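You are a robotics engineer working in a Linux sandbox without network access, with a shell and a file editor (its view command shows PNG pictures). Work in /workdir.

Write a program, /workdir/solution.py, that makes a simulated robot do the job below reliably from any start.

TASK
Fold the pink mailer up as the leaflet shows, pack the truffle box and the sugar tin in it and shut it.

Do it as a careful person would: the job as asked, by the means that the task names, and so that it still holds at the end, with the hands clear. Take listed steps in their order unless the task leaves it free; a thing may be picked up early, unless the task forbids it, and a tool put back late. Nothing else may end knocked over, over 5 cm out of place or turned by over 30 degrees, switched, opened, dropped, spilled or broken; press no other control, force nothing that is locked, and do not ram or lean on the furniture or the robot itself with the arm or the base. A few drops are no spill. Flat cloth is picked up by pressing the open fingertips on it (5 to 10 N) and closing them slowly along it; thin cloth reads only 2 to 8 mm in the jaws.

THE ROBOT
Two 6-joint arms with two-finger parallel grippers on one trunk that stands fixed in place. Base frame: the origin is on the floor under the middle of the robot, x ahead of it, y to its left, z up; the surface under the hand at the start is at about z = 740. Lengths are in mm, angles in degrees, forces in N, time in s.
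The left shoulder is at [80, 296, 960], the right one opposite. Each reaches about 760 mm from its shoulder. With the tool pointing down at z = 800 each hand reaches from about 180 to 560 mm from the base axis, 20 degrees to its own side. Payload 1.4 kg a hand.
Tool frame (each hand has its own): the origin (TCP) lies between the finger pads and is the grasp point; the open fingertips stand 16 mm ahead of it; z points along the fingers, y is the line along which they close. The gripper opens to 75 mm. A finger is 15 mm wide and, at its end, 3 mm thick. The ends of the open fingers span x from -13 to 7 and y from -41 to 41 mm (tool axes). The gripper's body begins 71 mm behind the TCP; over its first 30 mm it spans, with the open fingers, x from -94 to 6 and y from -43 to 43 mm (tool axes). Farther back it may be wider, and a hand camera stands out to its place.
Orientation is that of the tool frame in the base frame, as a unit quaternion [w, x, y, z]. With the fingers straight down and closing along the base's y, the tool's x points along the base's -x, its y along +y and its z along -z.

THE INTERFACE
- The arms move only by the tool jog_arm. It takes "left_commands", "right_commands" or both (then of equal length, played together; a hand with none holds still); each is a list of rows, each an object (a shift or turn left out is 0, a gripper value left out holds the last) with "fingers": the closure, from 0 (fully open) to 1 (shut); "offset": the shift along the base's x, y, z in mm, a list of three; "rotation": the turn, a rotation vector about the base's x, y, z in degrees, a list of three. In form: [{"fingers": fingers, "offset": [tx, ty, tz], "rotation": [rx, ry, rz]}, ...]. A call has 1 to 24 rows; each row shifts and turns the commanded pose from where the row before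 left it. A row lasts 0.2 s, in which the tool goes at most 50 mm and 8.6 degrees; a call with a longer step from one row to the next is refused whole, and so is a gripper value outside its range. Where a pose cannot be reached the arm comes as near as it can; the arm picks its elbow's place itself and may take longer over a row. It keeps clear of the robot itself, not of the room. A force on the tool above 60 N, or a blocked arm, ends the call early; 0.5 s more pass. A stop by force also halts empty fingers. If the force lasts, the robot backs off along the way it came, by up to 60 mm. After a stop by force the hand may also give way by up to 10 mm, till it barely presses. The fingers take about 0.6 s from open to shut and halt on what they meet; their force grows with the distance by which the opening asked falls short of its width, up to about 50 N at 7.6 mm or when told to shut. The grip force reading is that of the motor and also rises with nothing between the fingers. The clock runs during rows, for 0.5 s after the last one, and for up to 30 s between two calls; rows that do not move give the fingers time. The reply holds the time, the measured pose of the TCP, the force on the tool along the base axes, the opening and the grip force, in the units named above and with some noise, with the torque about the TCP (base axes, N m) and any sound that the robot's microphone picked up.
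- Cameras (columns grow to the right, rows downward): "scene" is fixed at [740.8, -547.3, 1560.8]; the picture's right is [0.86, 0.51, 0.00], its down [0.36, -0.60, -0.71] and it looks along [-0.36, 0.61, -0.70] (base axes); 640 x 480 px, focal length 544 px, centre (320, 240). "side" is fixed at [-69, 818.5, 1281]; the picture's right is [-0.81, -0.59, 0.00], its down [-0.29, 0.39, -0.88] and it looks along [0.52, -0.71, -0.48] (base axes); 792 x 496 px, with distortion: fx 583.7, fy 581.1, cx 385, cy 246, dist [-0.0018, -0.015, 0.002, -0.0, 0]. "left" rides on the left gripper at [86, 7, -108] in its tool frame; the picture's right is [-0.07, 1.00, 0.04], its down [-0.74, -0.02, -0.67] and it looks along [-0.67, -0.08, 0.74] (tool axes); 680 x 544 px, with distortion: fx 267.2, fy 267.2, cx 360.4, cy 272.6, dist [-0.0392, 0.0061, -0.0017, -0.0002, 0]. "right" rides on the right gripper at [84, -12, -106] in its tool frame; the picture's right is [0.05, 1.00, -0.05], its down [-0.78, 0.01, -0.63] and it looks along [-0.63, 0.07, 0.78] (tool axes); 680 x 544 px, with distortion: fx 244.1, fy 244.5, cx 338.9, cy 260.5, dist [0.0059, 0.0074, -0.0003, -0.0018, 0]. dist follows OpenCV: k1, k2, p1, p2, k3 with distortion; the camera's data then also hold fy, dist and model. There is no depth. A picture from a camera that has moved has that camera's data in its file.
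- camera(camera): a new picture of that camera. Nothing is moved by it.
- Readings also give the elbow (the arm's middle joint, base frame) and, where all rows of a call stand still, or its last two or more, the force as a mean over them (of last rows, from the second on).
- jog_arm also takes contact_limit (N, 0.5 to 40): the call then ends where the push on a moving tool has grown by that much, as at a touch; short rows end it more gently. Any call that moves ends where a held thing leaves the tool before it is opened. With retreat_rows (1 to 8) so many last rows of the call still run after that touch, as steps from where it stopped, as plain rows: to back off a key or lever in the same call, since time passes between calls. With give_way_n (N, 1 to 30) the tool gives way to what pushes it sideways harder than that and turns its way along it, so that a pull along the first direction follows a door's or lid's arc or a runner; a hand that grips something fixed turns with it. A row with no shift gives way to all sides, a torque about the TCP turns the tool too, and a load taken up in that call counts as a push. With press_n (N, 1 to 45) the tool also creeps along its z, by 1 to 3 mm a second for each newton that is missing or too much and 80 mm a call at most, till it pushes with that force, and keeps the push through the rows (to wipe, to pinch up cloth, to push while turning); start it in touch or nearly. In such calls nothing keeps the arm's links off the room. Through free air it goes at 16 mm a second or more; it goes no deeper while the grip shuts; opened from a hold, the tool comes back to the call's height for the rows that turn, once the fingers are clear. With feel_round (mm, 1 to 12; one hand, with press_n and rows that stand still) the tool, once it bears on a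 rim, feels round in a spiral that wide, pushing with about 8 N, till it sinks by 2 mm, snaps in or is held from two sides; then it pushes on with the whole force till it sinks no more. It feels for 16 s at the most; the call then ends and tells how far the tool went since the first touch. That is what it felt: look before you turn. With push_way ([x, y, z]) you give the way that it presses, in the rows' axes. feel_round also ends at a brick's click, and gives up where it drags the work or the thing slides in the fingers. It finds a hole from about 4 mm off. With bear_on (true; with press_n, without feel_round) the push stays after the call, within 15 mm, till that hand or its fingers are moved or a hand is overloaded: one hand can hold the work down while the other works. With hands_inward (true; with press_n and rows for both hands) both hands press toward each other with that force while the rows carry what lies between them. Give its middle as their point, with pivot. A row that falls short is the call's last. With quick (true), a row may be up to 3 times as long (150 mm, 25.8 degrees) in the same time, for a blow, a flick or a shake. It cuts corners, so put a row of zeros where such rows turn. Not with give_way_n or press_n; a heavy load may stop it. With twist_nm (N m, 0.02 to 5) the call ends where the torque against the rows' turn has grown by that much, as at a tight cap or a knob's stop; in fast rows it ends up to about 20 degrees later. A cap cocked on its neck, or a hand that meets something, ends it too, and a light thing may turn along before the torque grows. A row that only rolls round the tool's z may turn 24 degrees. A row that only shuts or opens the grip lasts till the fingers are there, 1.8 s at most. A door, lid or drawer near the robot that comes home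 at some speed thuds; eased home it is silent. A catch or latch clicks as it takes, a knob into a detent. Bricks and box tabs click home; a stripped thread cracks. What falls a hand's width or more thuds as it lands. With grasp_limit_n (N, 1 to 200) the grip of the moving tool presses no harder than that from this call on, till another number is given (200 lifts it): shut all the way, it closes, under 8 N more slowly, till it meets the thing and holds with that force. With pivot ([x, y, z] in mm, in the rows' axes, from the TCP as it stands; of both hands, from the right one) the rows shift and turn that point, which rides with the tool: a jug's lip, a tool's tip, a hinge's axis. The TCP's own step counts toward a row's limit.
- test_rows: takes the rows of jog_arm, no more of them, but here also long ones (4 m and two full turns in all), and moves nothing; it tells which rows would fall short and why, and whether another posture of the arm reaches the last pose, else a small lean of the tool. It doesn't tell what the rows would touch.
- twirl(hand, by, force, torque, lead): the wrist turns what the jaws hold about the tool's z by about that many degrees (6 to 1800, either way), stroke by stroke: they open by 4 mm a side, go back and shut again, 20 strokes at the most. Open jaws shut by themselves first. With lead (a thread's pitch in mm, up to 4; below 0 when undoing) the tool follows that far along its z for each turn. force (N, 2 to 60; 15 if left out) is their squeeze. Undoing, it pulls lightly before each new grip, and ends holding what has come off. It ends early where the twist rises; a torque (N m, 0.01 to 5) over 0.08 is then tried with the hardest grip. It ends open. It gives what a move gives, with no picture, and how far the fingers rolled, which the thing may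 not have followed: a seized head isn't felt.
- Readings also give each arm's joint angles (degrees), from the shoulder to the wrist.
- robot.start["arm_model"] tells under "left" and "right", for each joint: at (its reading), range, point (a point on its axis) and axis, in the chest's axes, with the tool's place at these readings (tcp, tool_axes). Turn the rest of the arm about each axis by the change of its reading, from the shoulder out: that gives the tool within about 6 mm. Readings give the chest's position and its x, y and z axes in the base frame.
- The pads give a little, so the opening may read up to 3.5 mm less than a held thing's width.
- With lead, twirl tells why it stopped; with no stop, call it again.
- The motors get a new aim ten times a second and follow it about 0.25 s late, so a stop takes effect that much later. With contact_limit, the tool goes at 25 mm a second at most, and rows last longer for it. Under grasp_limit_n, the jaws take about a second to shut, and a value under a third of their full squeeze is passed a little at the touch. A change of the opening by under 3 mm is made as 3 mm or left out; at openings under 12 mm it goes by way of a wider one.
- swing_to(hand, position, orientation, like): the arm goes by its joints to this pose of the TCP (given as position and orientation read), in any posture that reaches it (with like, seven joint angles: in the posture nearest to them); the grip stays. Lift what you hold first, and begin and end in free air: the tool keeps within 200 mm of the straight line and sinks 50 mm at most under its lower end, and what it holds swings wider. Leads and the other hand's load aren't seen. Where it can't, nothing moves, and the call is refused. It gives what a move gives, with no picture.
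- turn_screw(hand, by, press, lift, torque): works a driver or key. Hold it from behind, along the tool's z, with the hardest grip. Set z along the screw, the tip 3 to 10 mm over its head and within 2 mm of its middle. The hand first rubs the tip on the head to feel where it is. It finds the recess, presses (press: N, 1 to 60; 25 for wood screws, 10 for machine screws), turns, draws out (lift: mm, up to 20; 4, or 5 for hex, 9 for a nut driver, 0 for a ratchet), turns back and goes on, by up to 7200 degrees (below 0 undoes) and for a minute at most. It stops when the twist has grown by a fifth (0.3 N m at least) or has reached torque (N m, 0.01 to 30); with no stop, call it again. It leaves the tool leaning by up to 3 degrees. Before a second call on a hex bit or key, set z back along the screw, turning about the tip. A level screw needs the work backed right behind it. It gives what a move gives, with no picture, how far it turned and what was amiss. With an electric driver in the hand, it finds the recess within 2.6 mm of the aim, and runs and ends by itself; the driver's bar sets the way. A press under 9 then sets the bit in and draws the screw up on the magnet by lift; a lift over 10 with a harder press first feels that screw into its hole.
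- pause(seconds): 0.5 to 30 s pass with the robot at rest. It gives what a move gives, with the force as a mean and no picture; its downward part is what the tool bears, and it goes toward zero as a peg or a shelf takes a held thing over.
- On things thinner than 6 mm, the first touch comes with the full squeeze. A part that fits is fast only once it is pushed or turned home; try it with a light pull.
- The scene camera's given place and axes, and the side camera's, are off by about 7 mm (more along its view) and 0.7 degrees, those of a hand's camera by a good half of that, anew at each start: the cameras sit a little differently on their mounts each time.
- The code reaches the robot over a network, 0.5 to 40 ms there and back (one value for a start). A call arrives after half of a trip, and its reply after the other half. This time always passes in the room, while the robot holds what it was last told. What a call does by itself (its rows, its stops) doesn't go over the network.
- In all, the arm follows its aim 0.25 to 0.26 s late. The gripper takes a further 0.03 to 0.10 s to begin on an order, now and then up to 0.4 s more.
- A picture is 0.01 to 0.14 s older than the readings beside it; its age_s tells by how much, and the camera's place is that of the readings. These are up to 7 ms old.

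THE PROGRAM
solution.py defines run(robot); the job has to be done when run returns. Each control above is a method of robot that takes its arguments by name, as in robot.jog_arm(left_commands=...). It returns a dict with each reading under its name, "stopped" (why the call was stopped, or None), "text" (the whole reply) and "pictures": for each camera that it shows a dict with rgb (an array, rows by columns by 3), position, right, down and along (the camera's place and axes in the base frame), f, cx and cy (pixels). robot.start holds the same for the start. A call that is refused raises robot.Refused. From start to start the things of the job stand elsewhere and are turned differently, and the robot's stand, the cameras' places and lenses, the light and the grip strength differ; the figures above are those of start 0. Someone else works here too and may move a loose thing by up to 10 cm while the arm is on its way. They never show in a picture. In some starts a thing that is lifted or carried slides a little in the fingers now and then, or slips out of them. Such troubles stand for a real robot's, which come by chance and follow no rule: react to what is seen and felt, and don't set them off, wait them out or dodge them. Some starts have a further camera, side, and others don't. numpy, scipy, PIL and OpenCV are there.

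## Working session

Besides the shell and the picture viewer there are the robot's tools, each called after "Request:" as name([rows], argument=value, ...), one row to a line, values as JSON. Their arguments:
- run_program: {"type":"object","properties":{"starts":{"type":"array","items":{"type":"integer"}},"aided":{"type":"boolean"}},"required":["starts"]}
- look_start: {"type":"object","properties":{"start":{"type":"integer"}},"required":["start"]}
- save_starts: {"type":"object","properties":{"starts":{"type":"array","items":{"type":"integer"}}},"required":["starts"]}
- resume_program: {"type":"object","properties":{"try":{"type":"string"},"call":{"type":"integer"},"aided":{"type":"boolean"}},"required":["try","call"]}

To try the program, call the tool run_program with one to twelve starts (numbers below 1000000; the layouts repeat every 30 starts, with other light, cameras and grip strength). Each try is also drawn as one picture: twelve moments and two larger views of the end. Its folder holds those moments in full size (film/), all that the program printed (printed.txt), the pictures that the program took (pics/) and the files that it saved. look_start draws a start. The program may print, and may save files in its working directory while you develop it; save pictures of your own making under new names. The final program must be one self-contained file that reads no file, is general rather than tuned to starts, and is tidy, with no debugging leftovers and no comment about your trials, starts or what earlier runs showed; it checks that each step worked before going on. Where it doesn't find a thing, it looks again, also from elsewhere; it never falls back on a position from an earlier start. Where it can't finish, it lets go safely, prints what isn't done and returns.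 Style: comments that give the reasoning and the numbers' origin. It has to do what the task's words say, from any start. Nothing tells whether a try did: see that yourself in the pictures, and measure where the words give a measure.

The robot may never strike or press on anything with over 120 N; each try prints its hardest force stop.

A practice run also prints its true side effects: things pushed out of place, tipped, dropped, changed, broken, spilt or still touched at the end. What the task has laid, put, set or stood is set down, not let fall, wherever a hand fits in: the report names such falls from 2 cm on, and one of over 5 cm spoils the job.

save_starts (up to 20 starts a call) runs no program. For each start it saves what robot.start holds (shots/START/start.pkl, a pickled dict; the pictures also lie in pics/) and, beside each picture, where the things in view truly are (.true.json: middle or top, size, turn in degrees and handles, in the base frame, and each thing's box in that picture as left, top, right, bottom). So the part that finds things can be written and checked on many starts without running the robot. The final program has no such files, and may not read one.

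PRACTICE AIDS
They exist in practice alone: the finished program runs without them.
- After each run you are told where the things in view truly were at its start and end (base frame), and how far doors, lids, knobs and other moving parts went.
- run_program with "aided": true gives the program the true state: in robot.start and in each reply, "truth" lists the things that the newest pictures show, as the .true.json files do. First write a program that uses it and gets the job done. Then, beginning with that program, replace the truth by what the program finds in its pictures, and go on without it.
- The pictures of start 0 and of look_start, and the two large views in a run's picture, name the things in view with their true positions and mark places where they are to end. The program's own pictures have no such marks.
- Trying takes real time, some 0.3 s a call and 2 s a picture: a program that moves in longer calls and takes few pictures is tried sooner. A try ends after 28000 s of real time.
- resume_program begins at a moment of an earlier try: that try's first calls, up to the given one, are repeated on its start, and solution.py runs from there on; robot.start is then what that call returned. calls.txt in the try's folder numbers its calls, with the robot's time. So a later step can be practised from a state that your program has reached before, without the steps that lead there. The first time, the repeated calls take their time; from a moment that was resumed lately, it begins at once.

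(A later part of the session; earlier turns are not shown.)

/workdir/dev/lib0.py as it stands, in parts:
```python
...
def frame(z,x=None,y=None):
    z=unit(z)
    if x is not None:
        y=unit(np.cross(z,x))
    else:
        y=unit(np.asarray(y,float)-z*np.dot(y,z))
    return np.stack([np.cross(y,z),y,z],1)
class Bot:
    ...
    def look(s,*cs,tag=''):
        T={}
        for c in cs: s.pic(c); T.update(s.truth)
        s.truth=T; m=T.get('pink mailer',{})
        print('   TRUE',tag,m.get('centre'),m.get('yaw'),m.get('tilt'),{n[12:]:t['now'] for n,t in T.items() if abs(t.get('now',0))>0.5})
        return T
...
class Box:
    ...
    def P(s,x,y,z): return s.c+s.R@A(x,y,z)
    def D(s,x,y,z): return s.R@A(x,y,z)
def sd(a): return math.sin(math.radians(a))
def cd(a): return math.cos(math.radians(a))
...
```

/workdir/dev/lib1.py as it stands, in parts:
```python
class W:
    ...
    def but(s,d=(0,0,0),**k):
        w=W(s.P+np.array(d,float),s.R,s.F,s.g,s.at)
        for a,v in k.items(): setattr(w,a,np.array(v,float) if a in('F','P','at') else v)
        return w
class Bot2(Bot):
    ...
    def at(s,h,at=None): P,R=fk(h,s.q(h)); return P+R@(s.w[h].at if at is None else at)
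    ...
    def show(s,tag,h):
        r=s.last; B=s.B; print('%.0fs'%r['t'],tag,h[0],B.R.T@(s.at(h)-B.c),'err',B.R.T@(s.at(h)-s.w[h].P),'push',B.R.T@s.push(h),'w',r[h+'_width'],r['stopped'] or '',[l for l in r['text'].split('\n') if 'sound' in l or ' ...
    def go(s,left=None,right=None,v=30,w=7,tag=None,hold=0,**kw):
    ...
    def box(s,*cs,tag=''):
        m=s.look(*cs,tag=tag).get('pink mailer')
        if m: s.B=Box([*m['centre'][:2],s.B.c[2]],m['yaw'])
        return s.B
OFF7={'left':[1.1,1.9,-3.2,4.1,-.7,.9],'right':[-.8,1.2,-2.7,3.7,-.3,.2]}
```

Request:
run_program(starts=[7], aided=true)

```text
start 7: the program ran to its end; ended at 26 s after 37 calls; force stops 0; side effects: gift is still touched; gift back is still touched; picture: runs/014_start7/film.png
truly, at the start (base frame, mm): pink mailer middle [440.0, 1.0, 741.0], turned -106.0 degrees; truffle box middle [646.0, 117.0, 750.0], turned -171.0 degrees; pink mailer inside top [444.0, 0.0, 742.0], turned -106.0 degrees; sugar tin middle [593.0, -299.0, 748.0], turned -90.0 degrees; white globe middle [393.0, -542.0, 765.0], turned -64.0 degrees; battery middle [256.0, -564.0, 754.0], turned -61.0 degrees; white globe middle [420.0, -596.0, 765.0], turned -64.0 degrees; battery middle [220.0, -584.0, 754.0], turned -61.0 degrees; battery rest middle [237.0, -574.0, 747.0], turned -61.0 degrees; white globe middle [448.0, -515.0, 765.0], turned -64.0 degrees; globe holder middle [434.0, -556.0, 745.0], turned -154.0 degrees; pink mailer left front ear middle [384.0, 138.0, 741.0], turned to -0.0 degrees (shut 90.0, open 0.0); white globe middle [475.0, -570.0, 765.0], turned -64.0 degrees; pink mailer front wall middle [351.0, 26.0, 741.0], turned to 0.0 degrees (shut 90.0, open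 0.0); pink mailer left outer wall middle [475.0, 123.0, 741.0], turned to -0.0 degrees (shut 90.0, open 0.0); pink mailer left wall top middle [485.0, 158.0, 741.0], turned to -0.0 degrees (shut 90.0, open 0.0)
truly, at the end (base frame, mm): pink mailer middle [442.0, 0.0, 741.0], turned -105.0 degrees; truffle box middle [646.0, 117.0, 750.0], turned -171.0 degrees; pink mailer inside top [446.0, -1.0, 742.0], turned -105.0 degrees; sugar tin middle [593.0, -299.0, 748.0], turned -90.0 degrees; pink mailer left back ear middle [560.0, 88.0, 741.0], turned to 0.0 degrees (shut 90.0, open 0.0); pink mailer right front ear middle [324.0, -89.0, 741.0], turned to -0.0 degrees (shut 90.0, open 0.0); pink mailer back wall middle [531.0, -24.0, 741.0], turned to -0.0 degrees (shut 90.0, open 0.0); pink mailer front wall middle [353.0, 24.0, 741.0], turned to -0.0 degrees (shut 90.0, open 0.0); pink mailer left outer wall middle [475.0, 123.0, 741.0], turned to 0.0 degrees (shut 90.0, open 0.0); pink mailer left wall top middle [484.0, 158.0, 741.0], turned to -0.0 degrees (shut 90.0, open 0.0); pink mailer left lid wing middle [647.0, 55.0, 741.0], turned to 0.0 degrees (shut 90.0, open 0.0); pink mailer right outer wall middle [409.0, -123.0, 741.0], turned to 0.0 degrees (shut 90.0, open 0.0); pink mailer lid middle [619.0, -48.0, 741.0], turned to 0.0 degrees (shut 90.0, open 0.0); pink mailer left inner wall middle [494.0, 193.0, 741.0], turned to -0.0 degrees (shut 90.0, open 0.0); pink mailer right wall top middle [399.0, -158.0, 741.0], turned to -0.0 degrees (shut 90.0, open 0.0); pink mailer left front ear middle [384.0, 136.0, 741.0], turned to 0.0 degrees (shut 90.0, open 0.0)
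truly, parts that move: pink mailer left front ear turns from 90 (shut) to 0 (open) degrees: -0 at the start, -0 to -0 on the way, 0 at the end; pink mailer front wall turns from 90 (shut) to 0 (open) degrees: 0 at the start, 0 to 0 on the way, -0 at the end; pink mailer left outer wall turns from 90 (shut) to 0 (open) degrees: -0 at the start, -0 to -0 on the way, 0 at the end; pink mailer left wall top turns from 90 (shut) to 0 (open) degrees: -0 at the start, -0 to -0 on the way, -0 at the end; pink mailer right front ear turns from 90 (shut) to 0 (open) degrees: -0 at the start, -0 to -0 on the way, -0 at the end; pink mailer left back ear turns from 90 (shut) to 0 (open) degrees: 0 at the start, 0 to 0 on the way, 0 at the end; pink mailer back wall turns from 90 (shut) to 0 (open) degrees: -0 at the start, -0 to -0 on the way, -0 at the end; pink mailer right outer wall turns from 90 (shut) to 0 (open) degrees: -0 at the start, -0 to -0 on the way, 0 at the end
UNREACHABLE None left [-29.6  74.   13.8  89.9  -9.7  76.2] -1.8860680943124066
7s touch l [-69.1  59.6   3.4] err [ 0.9 -0.4  0.4] push [-0.   0.1 -3.2] w 75.0  
7s touch r [  62.8 -143.3    3.8] err [-2.2 -1.3  3.8] push [-0.1  1.5 -5.5] w 0.0  
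   TRUE  [440.0, 1.0, 741.0] -106.0 0 {}
9s hold l [-69.1  58.5  -0.3] err [ 0.9 -1.5 -3.3] push [ -0.    0.2 -14.8] w 75.0  
   TRUE  [440.0, 1.0, 741.0] -106.0 0 {}
12s in r [  63.2 -132.6    4.2] err [-1.8 -4.6  3.5] push [-0.1  2.9 -3.2] w 0.0  
12s  l [-68.7  58.6  -0.1] err [ 1.3 -1.4 -3.1] push [ -0.    0.3 -14.9] w 75.0  
   TRUE  [440.0, 1.0, 741.0] -106.0 0 {}
12s in r [  63.6 -128.     4.5] err [-1.4  0.   3.8] push [ 0.1  2.6 -1.9] w 0.0  
12s  l [-68.9  59.1  -0.1] err [ 1.1 -0.9 -3.1] push [ -0.    0.2 -14.9] w 75.0  
   TRUE  [440.0, 1.0, 741.0] -106.0 0 {}
13s in r [  63.9 -127.7    4.4] err [-1.1  0.3  3.7] push [ 0.1  3.4 -1.6] w 0.0  
13s  l [-68.9  59.1  -0.1] err [ 1.1 -0.9 -3.1] push [ -0.    0.3 -14.9] w 75.0  
   TRUE  [441.0, 0.0, 741.0] -106.0 0 {}
14s in r [  63.5 -126.5    4.8] err [-0.8  2.7  4.1] push [ 0.   4.  -1.3] w 0.0  
14s  l [-69.8  58.2  -0. ] err [ 0.8 -0.6 -3. ] push [ -0.    0.1 -14.8] w 75.0  
   TRUE  [442.0, 0.0, 741.0] -105.0 0 {}
15s a10 r [  61.9 -120.5   15. ] err [-0.4  9.8 -0.3] push [0.2 0.1 2.3] w 0.0  
   TRUE  [442.0, 0.0, 741.0] -105.0 0 {}
17s a20 r [  62.8 -119.    26.9] err [0.4 8.3 0.3] push [ 0.1 -0.4  1.6] w 0.0  
   TRUE  [442.0, 0.0, 741.0] -105.0 0 {}
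18s a30 r [  63.4 -115.3   37.1] err [ 0.9  7.  -0.1] push [-0.  -0.7  1.2] w 0.0  
   TRUE  [442.0, 0.0, 741.0] -105.0 0 {}
20s a45 r [  63.7 -109.5   44.2] err [ 1.1  2.1 -4.5] push [ 0.  -1.4  2.1] w 0.0  
   TRUE  [442.0, 0.0, 741.0] -105.0 0 {}
22s a60 r [  63.6 -101.3   46. ] err [ 0.7 -3.5 -2.7] push [ 0.  -0.5  0.1] w 0.0  
   TRUE  [442.0, 0.0, 741.0] -105.0 0 {}
25s a90 r [ 64.6 -67.5  47.5] err [ 1.1 -3.2 -1.2] push [ 0.1 -0.4  0. ] w 0.0  
   TRUE  [442.0, 0.0, 741.0] -105.0 0 {}
!! None None ['right hand out of reach, approached as far as the arm can: row 4 (row 4: the arm would meet the other arm; short by 4.0 mm and 0.0 degrees)']
   TRUE  [442.0, 0.0, 741.0] -105.0 0 {}
```

```bash
cd /workdir && cat > dev/e.py <<'E'
def run(robot):
    b=Bot2(robot,OFF7); B=b.B=Box((440,1,739.5),-106)
    RR=frame(B.D(-sd(55),0,-cd(55)),x=B.D(0,-1,0))
    RL=frame(B.D(sd(10),0,-cd(10)),x=B.D(-1,0,0))
    Y=-85
    L=W(B.P(-70,-70,3),RL,g=75,at=(-2,0,16)); Q=W(B.P(162,Y,0),RR,g=0)
    b.go(left=L.but((0,0,70)),right=Q.but((0,0,70)))
    b.go(left=L.but((0,0,10)),right=Q.but((0,0,15)))
    b.go(left=[L,L.but(F=(0,0,-3))],right=[Q,Q.but(F=(0,0,-1))],v=4,tag='touch',hold=1)
    b.go(left=L.but(F=(0,0,-15)),v=8)
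    z=b.at('right')[2]-B.c[2]
    b.go(right=Q.but((0,0,z-3)))
    for f in (1,2,3):
        b.go(right=Q.but(P=B.P(147,Y,z-4),F=B.D(-f,0,0)),tag='in',v=3); b.box('right')
    for dz in (2,6,10,14,20,30):
        b.go(right=Q.but(P=B.P(147,Y,z+dz),F=B.D(-3,0,0)),tag='a%d'%dz,v=2)
        b.look('right','scene')
E
cat dev/lib0.py dev/lib1.py dev/e.py > solution.py
```

```text
(no output)
```

Request:
run_program(starts=[7], aided=true)

```text
start 7: the program ran to its end; ended at 20 s after 29 calls; force stops 0; side effects: gift is still touched; gift front is still touched; picture: runs/015_start7/film.png
truly, at the start (base frame, mm): pink mailer middle [440.0, 1.0, 741.0], turned -106.0 degrees; truffle box middle [646.0, 117.0, 750.0], turned -171.0 degrees; pink mailer inside top [444.0, 0.0, 742.0], turned -106.0 degrees; sugar tin middle [593.0, -299.0, 748.0], turned -90.0 degrees; white globe middle [393.0, -542.0, 765.0], turned -64.0 degrees; battery middle [256.0, -564.0, 754.0], turned -61.0 degrees; white globe middle [420.0, -596.0, 765.0], turned -64.0 degrees; battery middle [220.0, -584.0, 754.0], turned -61.0 degrees; battery rest middle [237.0, -574.0, 747.0], turned -61.0 degrees; white globe middle [448.0, -515.0, 765.0], turned -64.0 degrees; globe holder middle [434.0, -556.0, 745.0], turned -154.0 degrees; pink mailer left front ear middle [384.0, 138.0, 741.0], turned to -0.0 degrees (shut 90.0, open 0.0); white globe middle [475.0, -570.0, 765.0], turned -64.0 degrees; pink mailer front wall middle [351.0, 26.0, 741.0], turned to 0.0 degrees (shut 90.0, open 0.0); pink mailer left outer wall middle [475.0, 123.0, 741.0], turned to -0.0 degrees (shut 90.0, open 0.0); pink mailer left wall top middle [485.0, 158.0, 741.0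], turned to -0.0 degrees (shut 90.0, open 0.0)
truly, at the end (base frame, mm): pink mailer middle [440.0, 1.0, 741.0], turned -106.0 degrees; truffle box middle [646.0, 117.0, 750.0], turned -171.0 degrees; pink mailer inside top [444.0, 0.0, 742.0], turned -106.0 degrees; sugar tin middle [593.0, -299.0, 748.0], turned -90.0 degrees; pink mailer left front ear middle [384.0, 138.0, 741.0], turned to 0.0 degrees (shut 90.0, open 0.0); pink mailer right front ear middle [320.0, -85.0, 741.0], turned to 1.2 degrees (shut 90.0, open 0.0); pink mailer front wall middle [351.0, 27.0, 741.0], turned to -0.0 degrees (shut 90.0, open 0.0); pink mailer left outer wall middle [475.0, 123.0, 741.0], turned to 0.0 degrees (shut 90.0, open 0.0); pink mailer right wall top middle [395.0, -156.0, 741.0], turned to -0.0 degrees (shut 90.0, open 0.0); pink mailer right outer wall middle [405.0, -121.0, 741.0], turned to -0.0 degrees (shut 90.0, open 0.0); pink mailer right inner wall middle [385.0, -191.0, 741.0], turned to -0.0 degrees (shut 90.0, open 0.0); pink mailer left wall top middle [485.0, 159.0, 741.0], turned to -0.0 degrees (shut 90.0, open 0.0); pink mailer left inner wall middle [495.0, 194.0, 741.0], turned to -0.0 degrees (shut 90.0, open 0.0); pink mailer left back ear middle [559.0, 88.0, 741.0], turned to 0.0 degrees (shut 90.0, open 0.0); pink mailer back wall middle [529.0, -24.0, 741.0], turned to -0.0 degrees (shut 90.0, open 0.0); pink mailer right back ear middle [495.0, -135.0, 741.0], turned to 0.0 degrees (shut 90.0, open 0.0)
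truly, parts that move: pink mailer left front ear turns from 90 (shut) to 0 (open) degrees: -0 at the start, -0 to -0 on the way, 0 at the end; pink mailer front wall turns from 90 (shut) to 0 (open) degrees: 0 at the start, 0 to 0 on the way, -0 at the end; pink mailer left outer wall turns from 90 (shut) to 0 (open) degrees: -0 at the start, -0 to -0 on the way, 0 at the end; pink mailer left wall top turns from 90 (shut) to 0 (open) degrees: -0 at the start, -0 to -0 on the way, -0 at the end; pink mailer right front ear turns from 90 (shut) to 0 (open) degrees: -0 at the start, -0 to 1.2 on the way, 1.2 at the end; pink mailer right wall top turns from 90 (shut) to 0 (open) degrees: 0 at the start, 0 to 0 on the way, -0 at the end; pink mailer right inner wall turns from 90 (shut) to 0 (open) degrees: 0 at the start, 0 to 0 on the way, -0 at the end; pink mailer right outer wall turns from 90 (shut) to 0 (open) degrees: -0 at the start, -0 to -0 on the way, -0 at the end
7s touch l [-70.4 -70.4   4.3] err [-0.4 -0.4  1.3] push [ 0.2  0.2 -3.9] w 75.0  
7s touch r [162.7 -85.8  -0.6] err [ 0.7 -0.8 -0.6] push [-0.6  0.2 -0.8] w 0.0  
11s in r [146.4 -86.5  -1.1] err [-0.6 -1.5  3.5] push [-2.7  0.4 -1.4] w 0.0  
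   TRUE  [440.0, 1.0, 741.0] -106.0 0 {}
12s in r [146.1 -86.3  -0.9] err [-0.9 -1.3  3.8] push [-3.1  0.1 -1.5] w 0.0  
   TRUE  [440.0, 1.0, 741.0] -106.0 0 {}
12s in r [145.8 -86.4  -0.9] err [-1.2 -1.4  3.7] push [-3.7  0.2 -1.5] w 0.0  
   TRUE  [440.0, 1.0, 741.0] -106.0 0 {}
14s a2 r [144.4 -85.5   4. ] err [-2.6 -0.5  2.7] push [-1.7  0.3 -0.3] w 0.0  
   TRUE  [440.0, 1.0, 741.0] -106.0 0 {'right front ear': 1.2}
15s a6 r [143.1 -82.8   9. ] err [-3.9  2.2  3.6] push [-0.8 -0.1 -0.1] w 0.0  
   TRUE  [440.0, 1.0, 741.0] -106.0 0 {'right front ear': 1.2}
16s a10 r [142.7 -83.2  13.4] err [-4.3  1.8  4. ] push [-0.3 -0.1  0.1] w 0.0  
   TRUE  [440.0, 1.0, 741.0] -106.0 0 {'right front ear': 1.2}
17s a14 r [142.5 -82.4  17. ] err [-4.5  2.6  3.6] push [-0.2 -0.   0.2] w 0.0  
   TRUE  [440.0, 1.0, 741.0] -106.0 0 {'right front ear': 1.2}
18s a20 r [142.4 -82.1  23.5] err [-4.6  2.9  4.1] push [-0.7  0.1  0. ] w 0.0  
   TRUE  [440.0, 1.0, 741.0] -106.0 0 {'right front ear': 1.2}
19s a30 r [142.  -81.6  33.6] err [-5.   3.4  4.2] push [ 0.1 -0.1  0.2] w 0.0  
   TRUE  [440.0, 1.0, 741.0] -106.0 0 {'right front ear': 1.2}
```

```bash
cd /workdir && cat > dev/e.py <<'E'
def run(robot):
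    b=Bot2(robot,OFF7); B=b.B=Box((440,1,739.5),-106)
    RR=frame(B.D(-sd(20),0,-cd(20)),x=B.D(0,-1,0))
    RL=frame(B.D(sd(10),0,-cd(10)),x=B.D(-1,0,0))
    Y=-85; s=-np.sign(RR[2,1])
    L=W(B.P(-80,-70,3),RL,g=75,at=(-2,0,16)); Q=W(B.P(162,Y,0),RR,g=75,at=(2,37.5*s,16))
    b.go(left=L.but((0,0,70)),right=Q.but((0,0,70)))
    b.go(left=L.but((0,0,10)),right=Q.but((0,0,15)))
    b.go(left=[L,L.but(F=(0,0,-3))],right=[Q,Q.but(F=(0,0,-2))],v=4,tag='touch',hold=1)
    b.go(left=L.but(F=(0,0,-15)),v=8)
    z=b.at('right')[2]-B.c[2]
    b.go(right=Q.but((0,0,z-3)))
    for f in (3,):
        b.go(right=Q.but(P=B.P(147,Y,z-4),F=B.D(-f,0,0)),tag='in',v=3); b.box('right')
    for dz in (2,6,12,20,30):
        b.go(right=Q.but(P=B.P(91+(56**2-dz**2)**.5,Y,z+dz),F=B.D(-3*(1-dz/40),0,0)),tag='a%d'%dz,v=2)
        b.look('right','scene')
    for x in (130,115,100,85):
        b.go(right=Q.but(P=B.P(x,Y,30)),tag='x%d'%x,v=3)
        b.look('right','scene')
    b.go(right=Q.but(P=B.P(140,Y,30)),tag='back',v=5)
    b.look('right','scene'); robot.pause(seconds=20); b.look('right','scene')
E
cat dev/lib0.py dev/lib1.py dev/e.py > solution.py
```

```text
(no output)
```

Request:
run_program(starts=[7], aided=true)

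```text
start 7: the program ran to its end; ended at 48 s after 40 calls; force stops 0; side effects: gift is still touched; gift front is still touched; gift left front ear is still touched; picture: runs/016_start7/film.png
truly, at the start (base frame, mm): pink mailer middle [440.0, 1.0, 741.0], turned -106.0 degrees; truffle box middle [646.0, 117.0, 750.0], turned -171.0 degrees; pink mailer inside top [444.0, 0.0, 742.0], turned -106.0 degrees; sugar tin middle [593.0, -299.0, 748.0], turned -90.0 degrees; white globe middle [393.0, -542.0, 765.0], turned -64.0 degrees; battery middle [256.0, -564.0, 754.0], turned -61.0 degrees; white globe middle [420.0, -596.0, 765.0], turned -64.0 degrees; battery middle [220.0, -584.0, 754.0], turned -61.0 degrees; battery rest middle [237.0, -574.0, 747.0], turned -61.0 degrees; white globe middle [448.0, -515.0, 765.0], turned -64.0 degrees; globe holder middle [434.0, -556.0, 745.0], turned -154.0 degrees; pink mailer left front ear middle [384.0, 138.0, 741.0], turned to -0.0 degrees (shut 90.0, open 0.0); white globe middle [475.0, -570.0, 765.0], turned -64.0 degrees; pink mailer front wall middle [351.0, 26.0, 741.0], turned to 0.0 degrees (shut 90.0, open 0.0); pink mailer left outer wall middle [475.0, 123.0, 741.0], turned to -0.0 degrees (shut 90.0, open 0.0); pink mailer left wall top middle [485.0, 158.0, 741.0], turned to -0.0 degrees (shut 90.0, open 0.0)
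truly, at the end (base frame, mm): pink mailer middle [440.0, 1.0, 741.0], turned -106.0 degrees; truffle box middle [646.0, 117.0, 750.0], turned -171.0 degrees; pink mailer inside top [444.0, 0.0, 742.0], turned -106.0 degrees; sugar tin middle [593.0, -299.0, 748.0], turned -90.0 degrees; pink mailer left front ear middle [384.0, 138.0, 741.0], turned to 0.0 degrees (shut 90.0, open 0.0); pink mailer right front ear middle [320.0, -85.0, 741.0], turned to 0.4 degrees (shut 90.0, open 0.0); pink mailer left outer wall middle [475.0, 123.0, 741.0], turned to 0.1 degrees (shut 90.0, open 0.0); pink mailer front wall middle [351.0, 27.0, 741.0], turned to -0.0 degrees (shut 90.0, open 0.0); pink mailer right outer wall middle [405.0, -121.0, 741.0], turned to -0.0 degrees (shut 90.0, open 0.0); pink mailer left wall top middle [485.0, 159.0, 741.0], turned to -0.0 degrees (shut 90.0, open 0.0); pink mailer right wall top middle [395.0, -156.0, 741.0], turned to -0.0 degrees (shut 90.0, open 0.0); pink mailer right inner wall middle [385.0, -191.0, 741.0], turned to 0.0 degrees (shut 90.0, open 0.0); pink mailer left inner wall middle [495.0, 194.0, 741.0], turned to -0.0 degrees (shut 90.0, open 0.0); pink mailer left back ear middle [559.0, 88.0, 741.0], turned to 0.1 degrees (shut 90.0, open 0.0); pink mailer right back ear middle [495.0, -136.0, 741.0], turned to -0.0 degrees (shut 90.0, open 0.0); pink mailer back wall middle [529.0, -24.0, 741.0], turned to -0.0 degrees (shut 90.0, open 0.0)
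truly, parts that move: pink mailer left front ear turns from 90 (shut) to 0 (open) degrees: -0 at the start, -0 to -0 on the way, 0 at the end; pink mailer front wall turns from 90 (shut) to 0 (open) degrees: 0 at the start, 0 to 0 on the way, -0 at the end; pink mailer left outer wall turns from 90 (shut) to 0 (open) degrees: -0 at the start, -0 to 0.1 on the way, 0.1 at the end; pink mailer left wall top turns from 90 (shut) to 0 (open) degrees: -0 at the start, -0 to -0 on the way, -0 at the end; pink mailer right front ear turns from 90 (shut) to 0 (open) degrees: -0 at the start, -0 to 3.1 on the way, 0.4 at the end; pink mailer right outer wall turns from 90 (shut) to 0 (open) degrees: -0 at the start, -0 to -0 on the way, -0 at the end; pink mailer right wall top turns from 90 (shut) to 0 (open) degrees: 0 at the start, 0 to 0 on the way, -0 at the end; pink mailer right inner wall turns from 90 (shut) to 0 (open) degrees: 0 at the start, 0 to 0 on the way, 0 at the end
7s touch l [-80.2 -70.8   4.1] err [-0.2 -0.8  1.1] push [ 0.2  0.2 -3.7] w 75.0  
7s touch r [162.  -83.7   3.2] err [-0.   1.3  3.2] push [-1.  -0.2 -5. ] w 75.0  
11s in r [140.6 -81.3   3.7] err [-6.4  3.7  4.6] push [-2.4 -0.2 -1.8] w 75.0  
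   TRUE  [440.0, 1.0, 741.0] -106.0 0 {}
12s a2 r [140.7 -81.3   4.4] err [-6.3  3.7 -0.8] push [-0.9 -0.1  2.5] w 75.0  
   TRUE  [440.0, 1.0, 741.0] -106.0 0 {'right front ear': 0.7}
14s a6 r [141.  -81.1   7.3] err [-5.7  3.9 -1.8] push [-0.5 -0.1  2.9] w 75.0  
   TRUE  [440.0, 1.0, 741.0] -106.0 0 {'right front ear': 3.1}
15s a12 r [136.3 -79.8  16.3] err [-9.4  5.2  1.1] push [-0.6 -0.1  0.8] w 75.0  
   TRUE  [440.0, 1.0, 741.0] -106.0 0 {}
17s a20 r [135.5 -81.4  23.5] err [-7.8  3.6  0.3] push [0.3 0.1 1.4] w 75.0  
   TRUE  [440.0, 1.0, 741.0] -106.0 0 {}
18s a30 r [134.6 -84.2  32.1] err [-3.7  0.8 -1. ] push [0.4 0.3 1.3] w 75.0  
   TRUE  [440.0, 1.0, 741.0] -106.0 0 {}
20s x130 r [130.2 -84.8  31.7] err [0.2 0.2 1.7] push [-0.1 -0.  -1.1] w 75.0  
   TRUE  [440.0, 1.0, 741.0] -106.0 0 {}
21s x115 r [115.1 -85.1  31.4] err [ 0.1 -0.1  1.4] push [ 0.  -0.  -0.6] w 75.0  
   TRUE  [440.0, 1.0, 741.0] -106.0 0 {}
23s x100 r [100.6 -84.7  30.4] err [0.6 0.3 0.4] push [ 0.2 -0.   0. ] w 75.0  
   TRUE  [440.0, 1.0, 741.0] -106.0 0 {}
24s x85 r [ 85.  -84.5  31.3] err [0.  0.5 1.3] push [ 0.1 -0.1 -0.5] w 75.0  
   TRUE  [440.0, 1.0, 741.0] -106.0 0 {}
27s back r [141.  -86.   27.1] err [ 1.  -1.  -2.9] push [0.2 0.2 1.6] w 75.0  
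   TRUE  [440.0, 1.0, 741.0] -106.0 0 {}
   TRUE  [440.0, 1.0, 741.0] -106.0 0 {}
```

```bash
cd /workdir && python3 - <<'E'
s=open('dev/e.py').read()
i=s.index("    for dz in (2,6")
s=s[:i]+'''    p=B.R.T@(b.at('right')-B.c); Y=p[1]; X0=p[0]-56
    b.go(right=Q.but(P=B.P(p[0],Y,z-4),F=B.D(-5,0,0)),tag='in',v=3)
    for dz in (4,8,14,20,30,40):
        b.go(right=Q.but(P=B.P(X0+(56**2-(dz*.8)**2)**.5,Y,z+dz),F=B.D(-5*min(1,(40-dz)/20),0,0)),tag='a%d'%dz,v=2)
        b.look('right','scene')
    for x in (115,100,85):
        b.go(right=Q.but(P=B.P(x,Y,35)),tag='x%d'%x,v=3)
        b.look('right','scene')
    b.go(right=Q.but(P=B.P(140,Y,30)),tag='back',v=5)
    b.look('right','scene'); robot.pause(seconds=20); b.look('right','scene')
'''
open('dev/e.py','w').write(s)
E
cat dev/lib0.py dev/lib1.py dev/e.py > solution.py
```

```text
(no output)
```

Request:
run_program(starts=[7], aided=true)

```text
start 7: the program ran to its end; ended at 50 s after 41 calls; force stops 0; side effects: gift is still touched; gift front is still touched; gift left front ear is still touched; picture: runs/017_start7/film.png
truly, at the start (base frame, mm): pink mailer middle [440.0, 1.0, 741.0], turned -106.0 degrees; truffle box middle [646.0, 117.0, 750.0], turned -171.0 degrees; pink mailer inside top [444.0, 0.0, 742.0], turned -106.0 degrees; sugar tin middle [593.0, -299.0, 748.0], turned -90.0 degrees; white globe middle [393.0, -542.0, 765.0], turned -64.0 degrees; battery middle [256.0, -564.0, 754.0], turned -61.0 degrees; white globe middle [420.0, -596.0, 765.0], turned -64.0 degrees; battery middle [220.0, -584.0, 754.0], turned -61.0 degrees; battery rest middle [237.0, -574.0, 747.0], turned -61.0 degrees; white globe middle [448.0, -515.0, 765.0], turned -64.0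 degrees; globe holder middle [434.0, -556.0, 745.0], turned -154.0 degrees; pink mailer left front ear middle [384.0, 138.0, 741.0], turned to -0.0 degrees (shut 90.0, open 0.0); white globe middle [475.0, -570.0, 765.0], turned -64.0 degrees; pink mailer front wall middle [351.0, 26.0, 741.0], turned to 0.0 degrees (shut 90.0, open 0.0); pink mailer left outer wall middle [475.0, 123.0, 741.0], turned to -0.0 degrees (shut 90.0, open 0.0); pink mailer left wall top middle [485.0, 158.0, 741.0], turned to -0.0 degrees (shut 90.0, open 0.0)
truly, at the end (base frame, mm): pink mailer middle [443.0, 10.0, 741.0], turned -105.0 degrees; truffle box middle [646.0, 121.0, 750.0], turned -170.0 degrees; pink mailer inside top [447.0, 9.0, 742.0], turned -105.0 degrees; sugar tin middle [593.0, -299.0, 748.0], turned -90.0 degrees; pink mailer left front ear middle [386.0, 146.0, 741.0], turned to 0.0 degrees (shut 90.0, open 0.0); pink mailer right front ear middle [325.0, -78.0, 741.0], turned to -0.0 degrees (shut 90.0, open 0.0); pink mailer left outer wall middle [477.0, 133.0, 741.0], turned to 0.6 degrees (shut 90.0, open 0.0); pink mailer front wall middle [354.0, 34.0, 741.0], turned to -0.0 degrees (shut 90.0, open 0.0); pink mailer right outer wall middle [410.0, -112.0, 741.0], turned to 0.0 degrees (shut 90.0, open 0.0); pink mailer left wall top middle [487.0, 168.0, 742.0], turned to -0.0 degrees (shut 90.0, open 0.0); pink mailer right wall top middle [400.0, -148.0, 741.0], turned to -0.0 degrees (shut 90.0, open 0.0); pink mailer right inner wall middle [391.0, -183.0, 741.0], turned to -0.0 degrees (shut 90.0, open 0.0); pink mailer left inner wall middle [496.0, 203.0, 742.0], turned to -0.0 degrees (shut 90.0, open 0.0); pink mailer left back ear middle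 [562.0, 98.0, 741.0], turned to 0.6 degrees (shut 90.0, open 0.0); pink mailer right back ear middle [501.0, -126.0, 741.0], turned to -0.0 degrees (shut 90.0, open 0.0); pink mailer back wall middle [533.0, -14.0, 741.0], turned to -0.0 degrees (shut 90.0, open 0.0)
truly, parts that move: pink mailer left front ear turns from 90 (shut) to 0 (open) degrees: -0 at the start, -0 to 0.3 on the way, 0 at the end; pink mailer front wall turns from 90 (shut) to 0 (open) degrees: 0 at the start, 0 to 0 on the way, -0 at the end; pink mailer left outer wall turns from 90 (shut) to 0 (open) degrees: -0 at the start, -0 to 0.6 on the way, 0.6 at the end; pink mailer left wall top turns from 90 (shut) to 0 (open) degrees: -0 at the start, -0 to -0 on the way, -0 at the end; pink mailer right front ear turns from 90 (shut) to 0 (open) degrees: -0 at the start, -0 to 11.8 on the way, -0 at the end; pink mailer right outer wall turns from 90 (shut) to 0 (open) degrees: -0 at the start, -0 to -0 on the way, 0 at the end; pink mailer right wall top turns from 90 (shut) to 0 (open) degrees: 0 at the start, 0 to 0 on the way, -0 at the end; pink mailer right inner wall turns from 90 (shut) to 0 (open) degrees: 0 at the start, 0 to 0 on the way, -0 at the end
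7s touch l [-80.2 -70.8   4.1] err [-0.2 -0.8  1.1] push [ 0.2  0.2 -3.7] w 75.0  
7s touch r [162.  -83.7   3.2] err [-0.   1.3  3.2] push [-1.  -0.2 -5. ] w 75.0  
11s in r [140.6 -81.3   3.7] err [-6.4  3.7  4.6] push [-2.4 -0.2 -1.8] w 75.0  
   TRUE  [440.0, 1.0, 741.0] -106.0 0 {}
12s in r [132.1 -78.    4.2] err [-8.5  3.3  5.1] push [-4.4 -0.1 -1.9] w 75.0  
14s a4 r [132.1 -78.    6.4] err [-8.4  3.3 -0.8] push [-2.8  0.   2.6] w 75.0  
   TRUE  [443.0, 10.0, 741.0] -105.0 0 {'right front ear': 1.8}
15s a8 r [131.7 -77.9  11.8] err [-8.6  3.3  0.6] push [-3.   0.   1.6] w 75.0  
   TRUE  [443.0, 10.0, 741.0] -105.0 0 {'right front ear': 7.1}
16s a14 r [130.7 -77.8  17.2] err [-8.8  3.4  0.1] push [-2.9  0.   2. ] w 75.0  
   TRUE  [444.0, 10.0, 741.0] -105.0 0 {'right front ear': 11.8}
18s a20 r [123.6 -76.9  24.4] err [-14.7   4.4   1.3] push [-1.6  0.2  2.5] w 75.0  
   TRUE  [444.0, 10.0, 741.0] -105.0 0 {'left outer wall': 0.6, 'left back ear': 0.6}
20s a30 r [119.5 -76.9  36.5] err [-15.7   4.4   3.4] push [0.6 0.3 1.2] w 75.0  
   TRUE  [443.0, 10.0, 741.0] -105.0 0 {'left outer wall': 0.6, 'left back ear': 0.6}
21s a40 r [130.7 -84.2  41.2] err [ 0.1 -2.9 -2. ] push [0.6 0.5 1.5] w 75.0  
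   TRUE  [443.0, 10.0, 741.0] -105.0 0 {'left outer wall': 0.6, 'left back ear': 0.6}
23s x115 r [116.6 -83.3  36.8] err [ 1.6 -2.   1.8] push [-0.4  0.2 -1.3] w 75.0  
   TRUE  [443.0, 10.0, 741.0] -105.0 0 {'left outer wall': 0.6, 'left back ear': 0.6}
25s x100 r [100.2 -81.1  36.6] err [0.2 0.2 1.6] push [-0.1 -0.1 -0.7] w 75.0  
   TRUE  [443.0, 10.0, 741.0] -105.0 0 {'left outer wall': 0.6, 'left back ear': 0.6}
26s x85 r [ 84.8 -81.7  36.2] err [-0.2 -0.4  1.2] push [ 0.2 -0.  -0.1] w 75.0  
   TRUE  [443.0, 10.0, 741.0] -105.0 0 {'left outer wall': 0.6, 'left back ear': 0.6}
29s back r [140.3 -82.7  26.9] err [ 0.3 -1.4 -3.1] push [0.4 0.3 1.9] w 75.0  
   TRUE  [443.0, 10.0, 741.0] -105.0 0 {'left outer wall': 0.6, 'left back ear': 0.6}
   TRUE  [443.0, 10.0, 741.0] -105.0 0 {'left outer wall': 0.6, 'left back ear': 0.6}
```

```bash
cd /workdir
cat > dev/e.py <<'E'
def run(robot):
    b=Bot2(robot,OFF7); B=b.B=Box((440,1,739.5),-106)
    RT=lambda t:frame(B.D(-sd(t),0,-cd(t)),x=B.D(0,-1,0))
    RL=frame(B.D(sd(10),0,-cd(10)),x=B.D(-1,0,0))
    Y=-85; s=-np.sign(RT(10)[2,1])
    L=W(B.P(-85,-70,3),RL,g=75,at=(-2,0,16)); Q=W(B.P(162,Y,0),RT(10),g=50,at=(2,25*s,16))
    b.go(left=L.but((0,0,70)),right=Q.but((0,0,70)))
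    b.go(left=L.but((0,0,10)),right=Q.but((0,0,15)))
    b.go(left=[L,L.but(F=(0,0,-3))],right=[Q,Q.but(F=(0,0,-2))],v=4,hold=1)
    b.go(left=L.but(F=(0,0,-28)),v=8)
    z=b.at('right')[2]-B.c[2]
    b.go(right=Q.but((0,0,z-3)))
    b.go(right=Q.but(P=B.P(144,Y,z-4),F=B.D(-3,0,0)),tag='in',v=3)
    p=B.R.T@(b.at('right')-B.c); Y=p[1]; X0=p[0]-56
    b.go(right=Q.but(P=B.P(p[0],Y,z-4),F=B.D(-6,0,0)),tag='in',v=3)
    b.go(right=[Q.but(P=B.P(X0+56*cd(a),Y,z+56*sd(a)),F=B.D(-6*cd(a)-sd(a),0,-6*sd(a)+cd(a))) for a in range(0,61,5)],v=6,tag='up')
    b.look('right','scene')
    b.go(right=[b.w['right'].but(F=(0,0,0)),b.w['right'].but(B.D(15,0,20),F=(0,0,0))],v=8)
    T=b.look('right','scene'); robot.pause(seconds=10); T=b.look('right','scene')
    if T['pink mailer right front ear']['now']<8: return
    Q=W(B.P(165,Y,4),RT(55),g=0)
    b.go(right=[Q.but((0,0,60)),Q])
    for a in (60,90,120,150):
        t=max(0,a-60)
        P=lambda a:Q.but(P=B.P(90+35*cd(a)-4*sd(a)*-1,Y,2+35*sd(a)-4*cd(a)))
        b.go(right=[Q.but(P=B.P(135,Y,6))]+[P(x) for x in range(30,a+1,10)],v=6,tag='a%d'%a); b.look('right','scene')
        b.go(right=[P(x) for x in range(a,29,-10)]+[Q],v=8); b.look('right','scene')
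    robot.pause(seconds=30); b.look('right','scene')
E
cat dev/lib0.py dev/lib1.py dev/e.py > solution.py
```

```text
(no output)
```

Request:
run_program(starts=[7], aided=true)

```text
start 7: the program ran to its end; ended at 100 s after 46 calls; force stops 0; side effects: gift is still touched; gift left front ear is still touched; gift left side is still touched; picture: runs/018_start7/film.png
truly, at the start (base frame, mm): pink mailer middle [440.0, 1.0, 741.0], turned -106.0 degrees; truffle box middle [646.0, 117.0, 750.0], turned -171.0 degrees; pink mailer inside top [444.0, 0.0, 742.0], turned -106.0 degrees; sugar tin middle [593.0, -299.0, 748.0], turned -90.0 degrees; white globe middle [393.0, -542.0, 765.0], turned -64.0 degrees; battery middle [256.0, -564.0, 754.0], turned -61.0 degrees; white globe middle [420.0, -596.0, 765.0], turned -64.0 degrees; battery middle [220.0, -584.0, 754.0], turned -61.0 degrees; battery rest middle [237.0, -574.0, 747.0], turned -61.0 degrees; white globe middle [448.0, -515.0, 765.0], turned -64.0 degrees; globe holder middle [434.0, -556.0, 745.0], turned -154.0 degrees; pink mailer left front ear middle [384.0, 138.0, 741.0], turned to -0.0 degrees (shut 90.0, open 0.0); white globe middle [475.0, -570.0, 765.0], turned -64.0 degrees; pink mailer front wall middle [351.0, 26.0, 741.0], turned to 0.0 degrees (shut 90.0, open 0.0); pink mailer left outer wall middle [475.0, 123.0, 741.0], turned to -0.0 degrees (shut 90.0, open 0.0); pink mailer left wall top middle [485.0, 158.0, 741.0], turned to -0.0 degrees (shut 90.0, open 0.0)
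truly, at the end (base frame, mm): pink mailer middle [442.0, 12.0, 741.0], turned -106.0 degrees; truffle box middle [646.0, 122.0, 750.0], turned -170.0 degrees; pink mailer inside top [446.0, 11.0, 742.0], turned -106.0 degrees; sugar tin middle [593.0, -299.0, 748.0], turned -90.0 degrees; pink mailer left front ear middle [385.0, 149.0, 741.0], turned to 0.0 degrees (shut 90.0, open 0.0); pink mailer left outer wall middle [476.0, 135.0, 741.0], turned to 0.0 degrees (shut 90.0, open 0.0); pink mailer right front ear middle [327.0, -61.0, 764.0], turned to 63.3 degrees (shut 90.0, open 0.0); pink mailer right inner wall middle [388.0, -181.0, 741.0], turned to -0.0 degrees (shut 90.0, open 0.0); pink mailer right wall top middle [398.0, -146.0, 741.0], turned to -0.0 degrees (shut 90.0, open 0.0); pink mailer front wall middle [353.0, 37.0, 741.0], turned to -0.0 degrees (shut 90.0, open 0.0); pink mailer right outer wall middle [408.0, -110.0, 741.0], turned to -0.0 degrees (shut 90.0, open 0.0); pink mailer left wall top middle [486.0, 170.0, 741.0], turned to 0.0 degrees (shut 90.0, open 0.0); pink mailer left inner wall middle [495.0, 205.0, 741.0], turned to -0.0 degrees (shut 90.0, open 0.0); pink mailer left back ear middle [561.0, 100.0, 742.0], turned to 1.4 degrees (shut 90.0, open 0.0); pink mailer right back ear middle [498.0, -124.0, 741.0], turned to -0.0 degrees (shut 90.0, open 0.0); pink mailer back wall middle [531.0, -12.0, 741.0], turned to -0.0 degrees (shut 90.0, open 0.0)
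truly, parts that move: pink mailer left front ear turns from 90 (shut) to 0 (open) degrees: -0 at the start, -0 to 0.5 on the way, 0 at the end; pink mailer front wall turns from 90 (shut) to 0 (open) degrees: 0 at the start, 0 to 0 on the way, -0 at the end; pink mailer left outer wall turns from 90 (shut) to 0 (open) degrees: -0 at the start, -0 to 0.5 on the way, 0 at the end; pink mailer left wall top turns from 90 (shut) to 0 (open) degrees: -0 at the start, -0 to -0 on the way, 0 at the end; pink mailer right front ear turns from 90 (shut) to 0 (open) degrees: -0 at the start, -0 to 125.2 on the way, 63.3 at the end; pink mailer right outer wall turns from 90 (shut) to 0 (open) degrees: -0 at the start, -0 to -0 on the way, -0 at the end; pink mailer right wall top turns from 90 (shut) to 0 (open) degrees: 0 at the start, 0 to 0 on the way, -0 at the end; pink mailer right inner wall turns from 90 (shut) to 0 (open) degrees: 0 at the start, 0 to 0 on the way, -0 at the end
13s in r [138.5 -82.    3.7] err [-5.5  3.   4.7] push [-2.5 -0.2 -2.1] w 51.8  
14s in r [131.1 -81.    4. ] err [-7.4  1.   5. ] push [-5.5  0.2 -2.5] w 49.2  
17s up r [112.3 -81.8  46.1] err [ 1.8  0.2 -5.3] push [-3.4 -0.1 -1.6] w 49.0  
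   TRUE  [442.0, 12.0, 741.0] -105.0 0 {'right front ear': 49.1}
   TRUE  [442.0, 12.0, 741.0] -105.0 0 {'right front ear': 20.7}
   TRUE  [442.0, 12.0, 741.0] -105.0 0 {'right front ear': 20.7}
36s a60 r [114.  -83.9  26.1] err [ 3.1 -1.9 -4.2] push [-0.6 -0.   0.2] w 0.0  
   TRUE  [442.0, 12.0, 741.0] -105.0 0 {'right front ear': 40.7}
   TRUE  [442.0, 12.0, 741.0] -105.0 0 {'right front ear': 22.0}
44s a90 r [100.1 -84.6  30.6] err [ 6.1 -2.5 -6.4] push [-2.7 -0.  -0.2] w 0.0  
   TRUE  [442.0, 12.0, 742.0] -105.0 1 {'right front ear': 55.7}
   TRUE  [442.0, 12.0, 741.0] -105.0 0 {'right front ear': 25.7, 'left back ear': 1.4}
54s a120 r [ 79.7 -84.2  32.1] err [ 3.7 -2.2 -2.2] push [-2.3  0.  -0.7] w 0.0  
   TRUE  [442.0, 12.0, 741.0] -105.0 0 {'right front ear': 89.5, 'left back ear': 1.4}
   TRUE  [442.0, 12.0, 741.0] -105.0 0 {'right front ear': 44.1, 'left back ear': 1.4}
65s a150 r [ 63.1 -83.7  22.3] err [ 1.4 -1.7 -0.7] push [-1.3  0.4 -0.4] w 0.0  
   TRUE  [442.0, 12.0, 741.0] -106.0 0 {'right front ear': 125.2, 'left back ear': 1.4}
   TRUE  [442.0, 12.0, 741.0] -106.0 0 {'right front ear': 63.3, 'left back ear': 1.4}
   TRUE  [442.0, 12.0, 741.0] -106.0 0 {'right front ear': 63.3, 'left back ear': 1.4}
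```

```bash
cd /workdir
cp dev/e.py dev/e_scoop.py; tail -3 runs/018_start7/calls.txt; cat > dev/e.py <<'E'
def run(robot):
    b=Bot2(robot,OFF7); B=b.B=Box((442,12,739.5),-105.5)
    RT=lambda t:frame(B.D(-sd(t),0,-cd(t)),x=B.D(0,-1,0))
    Y=-85; Q=W(B.P(165,Y,4),RT(50),g=0)
    P=lambda a,r=42:Q.but(P=B.P(90+r*cd(a),Y,2+r*sd(a)))
    for a in (155,200):
        b.go(right=[Q.but(P=B.P(135,Y,15))]+[P(x) for x in range(50,a+1,15)],v=8)
        if a==200: b.go(right=P(175).but(F=(0,0,-8)),v=8)
        b.show('a','right'); b.look('right','scene')
        b.go(right=[P(x) for x in range(min(a,170),29,-15)],v=10); b.look('right','scene')
    Q=Q.but(R=RT(15))
    b.go(right=[Q.but(P=B.P(135,Y,80)),Q.but(P=B.P(65,Y,80)),P(125,45)])
    for a in (60,30,0):
        b.go(right=[P(x,45) for x in range(120,a-1,-15)]+([P(0,45).but(F=(0,0,-5))] if a==0 else []),v=8,tag='back'); b.look('right','scene')
        b.go(right=[P(x,45) for x in range(a,121,15)],v=10); b.look('right','scene')
E
cat dev/lib0.py dev/lib1.py dev/e.py > solution.py; for g in egl osmesa; do MUJOCO_GL=$g python3 -c "
import mujoco
m=mujoco.MjModel.from_xml_string('<mujoco><worldbody><geom size=\"1\"/></worldbody></mujoco>'); r=mujoco.Renderer(m,100,100); print('$g ok')" 2>&1 | tail -1; done
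```

```text
44 100.3 s pause
45 100.3 s camera
46 100.3 s camera
AttributeError: 'NoneType' object has no attribute 'eglQueryString'
AttributeError: 'NoneType' object has no attribute 'glGetError'
```

Request:
resume_program(try="018_start7", call=46, aided=true)

```text
start 7: the program ran to its end; ended at 145 s after 33 calls; force stops 0; side effects: gift is still touched; gift left front ear is still touched; gift left side is still touched; picture: runs/019_start7/film.png
truly, at the start (base frame, mm): pink mailer middle [440.0, 1.0, 741.0], turned -106.0 degrees; truffle box middle [646.0, 117.0, 750.0], turned -171.0 degrees; pink mailer inside top [444.0, 0.0, 742.0], turned -106.0 degrees; sugar tin middle [593.0, -299.0, 748.0], turned -90.0 degrees; white globe middle [393.0, -542.0, 765.0], turned -64.0 degrees; battery middle [256.0, -564.0, 754.0], turned -61.0 degrees; white globe middle [420.0, -596.0, 765.0], turned -64.0 degrees; battery middle [220.0, -584.0, 754.0], turned -61.0 degrees; battery rest middle [237.0, -574.0, 747.0], turned -61.0 degrees; white globe middle [448.0, -515.0, 765.0], turned -64.0 degrees; globe holder middle [434.0, -556.0, 745.0], turned -154.0 degrees; pink mailer left front ear middle [384.0, 138.0, 741.0], turned to -0.0 degrees (shut 90.0, open 0.0); white globe middle [475.0, -570.0, 765.0], turned -64.0 degrees; pink mailer front wall middle [351.0, 26.0, 741.0], turned to 0.0 degrees (shut 90.0, open 0.0); pink mailer left outer wall middle [475.0, 123.0, 741.0], turned to -0.0 degrees (shut 90.0, open 0.0); pink mailer left wall top middle [485.0, 158.0, 741.0], turned to -0.0 degrees (shut 90.0, open 0.0)
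truly, at the end (base frame, mm): pink mailer middle [442.0, 14.0, 741.0], turned -105.0 degrees; truffle box middle [646.0, 124.0, 750.0], turned -170.0 degrees; pink mailer inside top [446.0, 13.0, 742.0], turned -105.0 degrees; sugar tin middle [593.0, -299.0, 748.0], turned -90.0 degrees; pink mailer left front ear middle [385.0, 150.0, 741.0], turned to 0.0 degrees (shut 90.0, open 0.0); pink mailer right front ear middle [324.0, -71.0, 754.0], turned to 28.7 degrees (shut 90.0, open 0.0); pink mailer left outer wall middle [476.0, 136.0, 741.0], turned to 0.0 degrees (shut 90.0, open 0.0); pink mailer front wall middle [353.0, 39.0, 741.0], turned to -0.0 degrees (shut 90.0, open 0.0); pink mailer left wall top middle [486.0, 172.0, 741.0], turned to 0.0 degrees (shut 90.0, open 0.0); pink mailer right outer wall middle [408.0, -108.0, 741.0], turned to 0.0 degrees (shut 90.0, open 0.0); pink mailer left inner wall middle [495.0, 207.0, 741.0], turned to -0.0 degrees (shut 90.0, open 0.0); pink mailer right wall top middle [398.0, -144.0, 741.0], turned to -0.0 degrees (shut 90.0, open 0.0); pink mailer right inner wall middle [389.0, -179.0, 741.0], turned to -0.0 degrees (shut 90.0, open 0.0); pink mailer left back ear middle [561.0, 102.0, 742.0], turned to 1.3 degrees (shut 90.0, open 0.0); pink mailer back wall middle [531.0, -11.0, 741.0], turned to -0.0 degrees (shut 90.0, open 0.0); pink mailer right back ear middle [499.0, -122.0, 741.0], turned to 0.0 degrees (shut 90.0, open 0.0)
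truly, parts that move: pink mailer left front ear turns from 90 (shut) to 0 (open) degrees: -0 at the start, -0 to 0.5 on the way, 0 at the end; pink mailer front wall turns from 90 (shut) to 0 (open) degrees: 0 at the start, 0 to 0 on the way, -0 at the end; pink mailer left outer wall turns from 90 (shut) to 0 (open) degrees: -0 at the start, -0 to 0.5 on the way, 0 at the end; pink mailer left wall top turns from 90 (shut) to 0 (open) degrees: -0 at the start, -0 to -0 on the way, 0 at the end; pink mailer right front ear turns from 90 (shut) to 0 (open) degrees: -0 at the start, -0 to 172 on the way, 28.7 at the end; pink mailer right outer wall turns from 90 (shut) to 0 (open) degrees: -0 at the start, -0 to -0 on the way, 0 at the end; pink mailer right wall top turns from 90 (shut) to 0 (open) degrees: 0 at the start, 0 to 0 on the way, -0 at the end; pink mailer right inner wall turns from 90 (shut) to 0 (open) degrees: 0 at the start, 0 to 0 on the way, -0 at the end
106s a r [ 55.3 -90.8  21.4] err [ 3.4 -5.8  1.6] push [-2.5  0.2 -2.2] w 0.0  
   TRUE  [442.0, 12.0, 741.0] -106.0 0 {'right front ear': 150.7, 'left back ear': 1.4}
   TRUE  [442.0, 12.0, 741.0] -106.0 0 {'right front ear': 77.7, 'left back ear': 1.4}
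117s a r [ 48.3 -90.4   6.5] err [ 0.1 -5.4  0.8] push [ 0.5  0.5 -8.7] w 0.0  
   TRUE  [442.0, 14.0, 741.0] -105.0 0 {'right front ear': 172.0, 'left back ear': 1.4}
   TRUE  [442.0, 14.0, 741.0] -105.0 0 {'right front ear': 98.4, 'left back ear': 1.4}
127s back r [112.1 -87.3  39.2] err [-0.4 -2.3 -1.7] push [1.  0.5 1.4] w 0.0  
   TRUE  [442.0, 14.0, 741.0] -105.0 0 {'right front ear': 47.7, 'left back ear': 1.4}
   TRUE  [442.0, 14.0, 741.0] -105.0 0 {'right front ear': 76.7, 'left back ear': 1.4}
133s back r [126.6 -87.4  27.3] err [-2.4 -2.4  2.8] push [ 0.4  0.3 -0.6] w 0.0  
   TRUE  [442.0, 14.0, 741.0] -105.0 0 {'right front ear': 25.9, 'left back ear': 1.4}
   TRUE  [442.0, 14.0, 741.0] -105.0 0 {'right front ear': 56.9, 'left back ear': 1.4}
141s back r [133.8 -88.1   4.3] err [-1.2 -3.1  2.3] push [ 0.2  0.3 -5.6] w 0.0  
   TRUE  [442.0, 14.0, 741.0] -105.0 0 {'left back ear': 1.3}
   TRUE  [442.0, 14.0, 741.0] -105.0 0 {'right front ear': 28.7, 'left back ear': 1.3}
```

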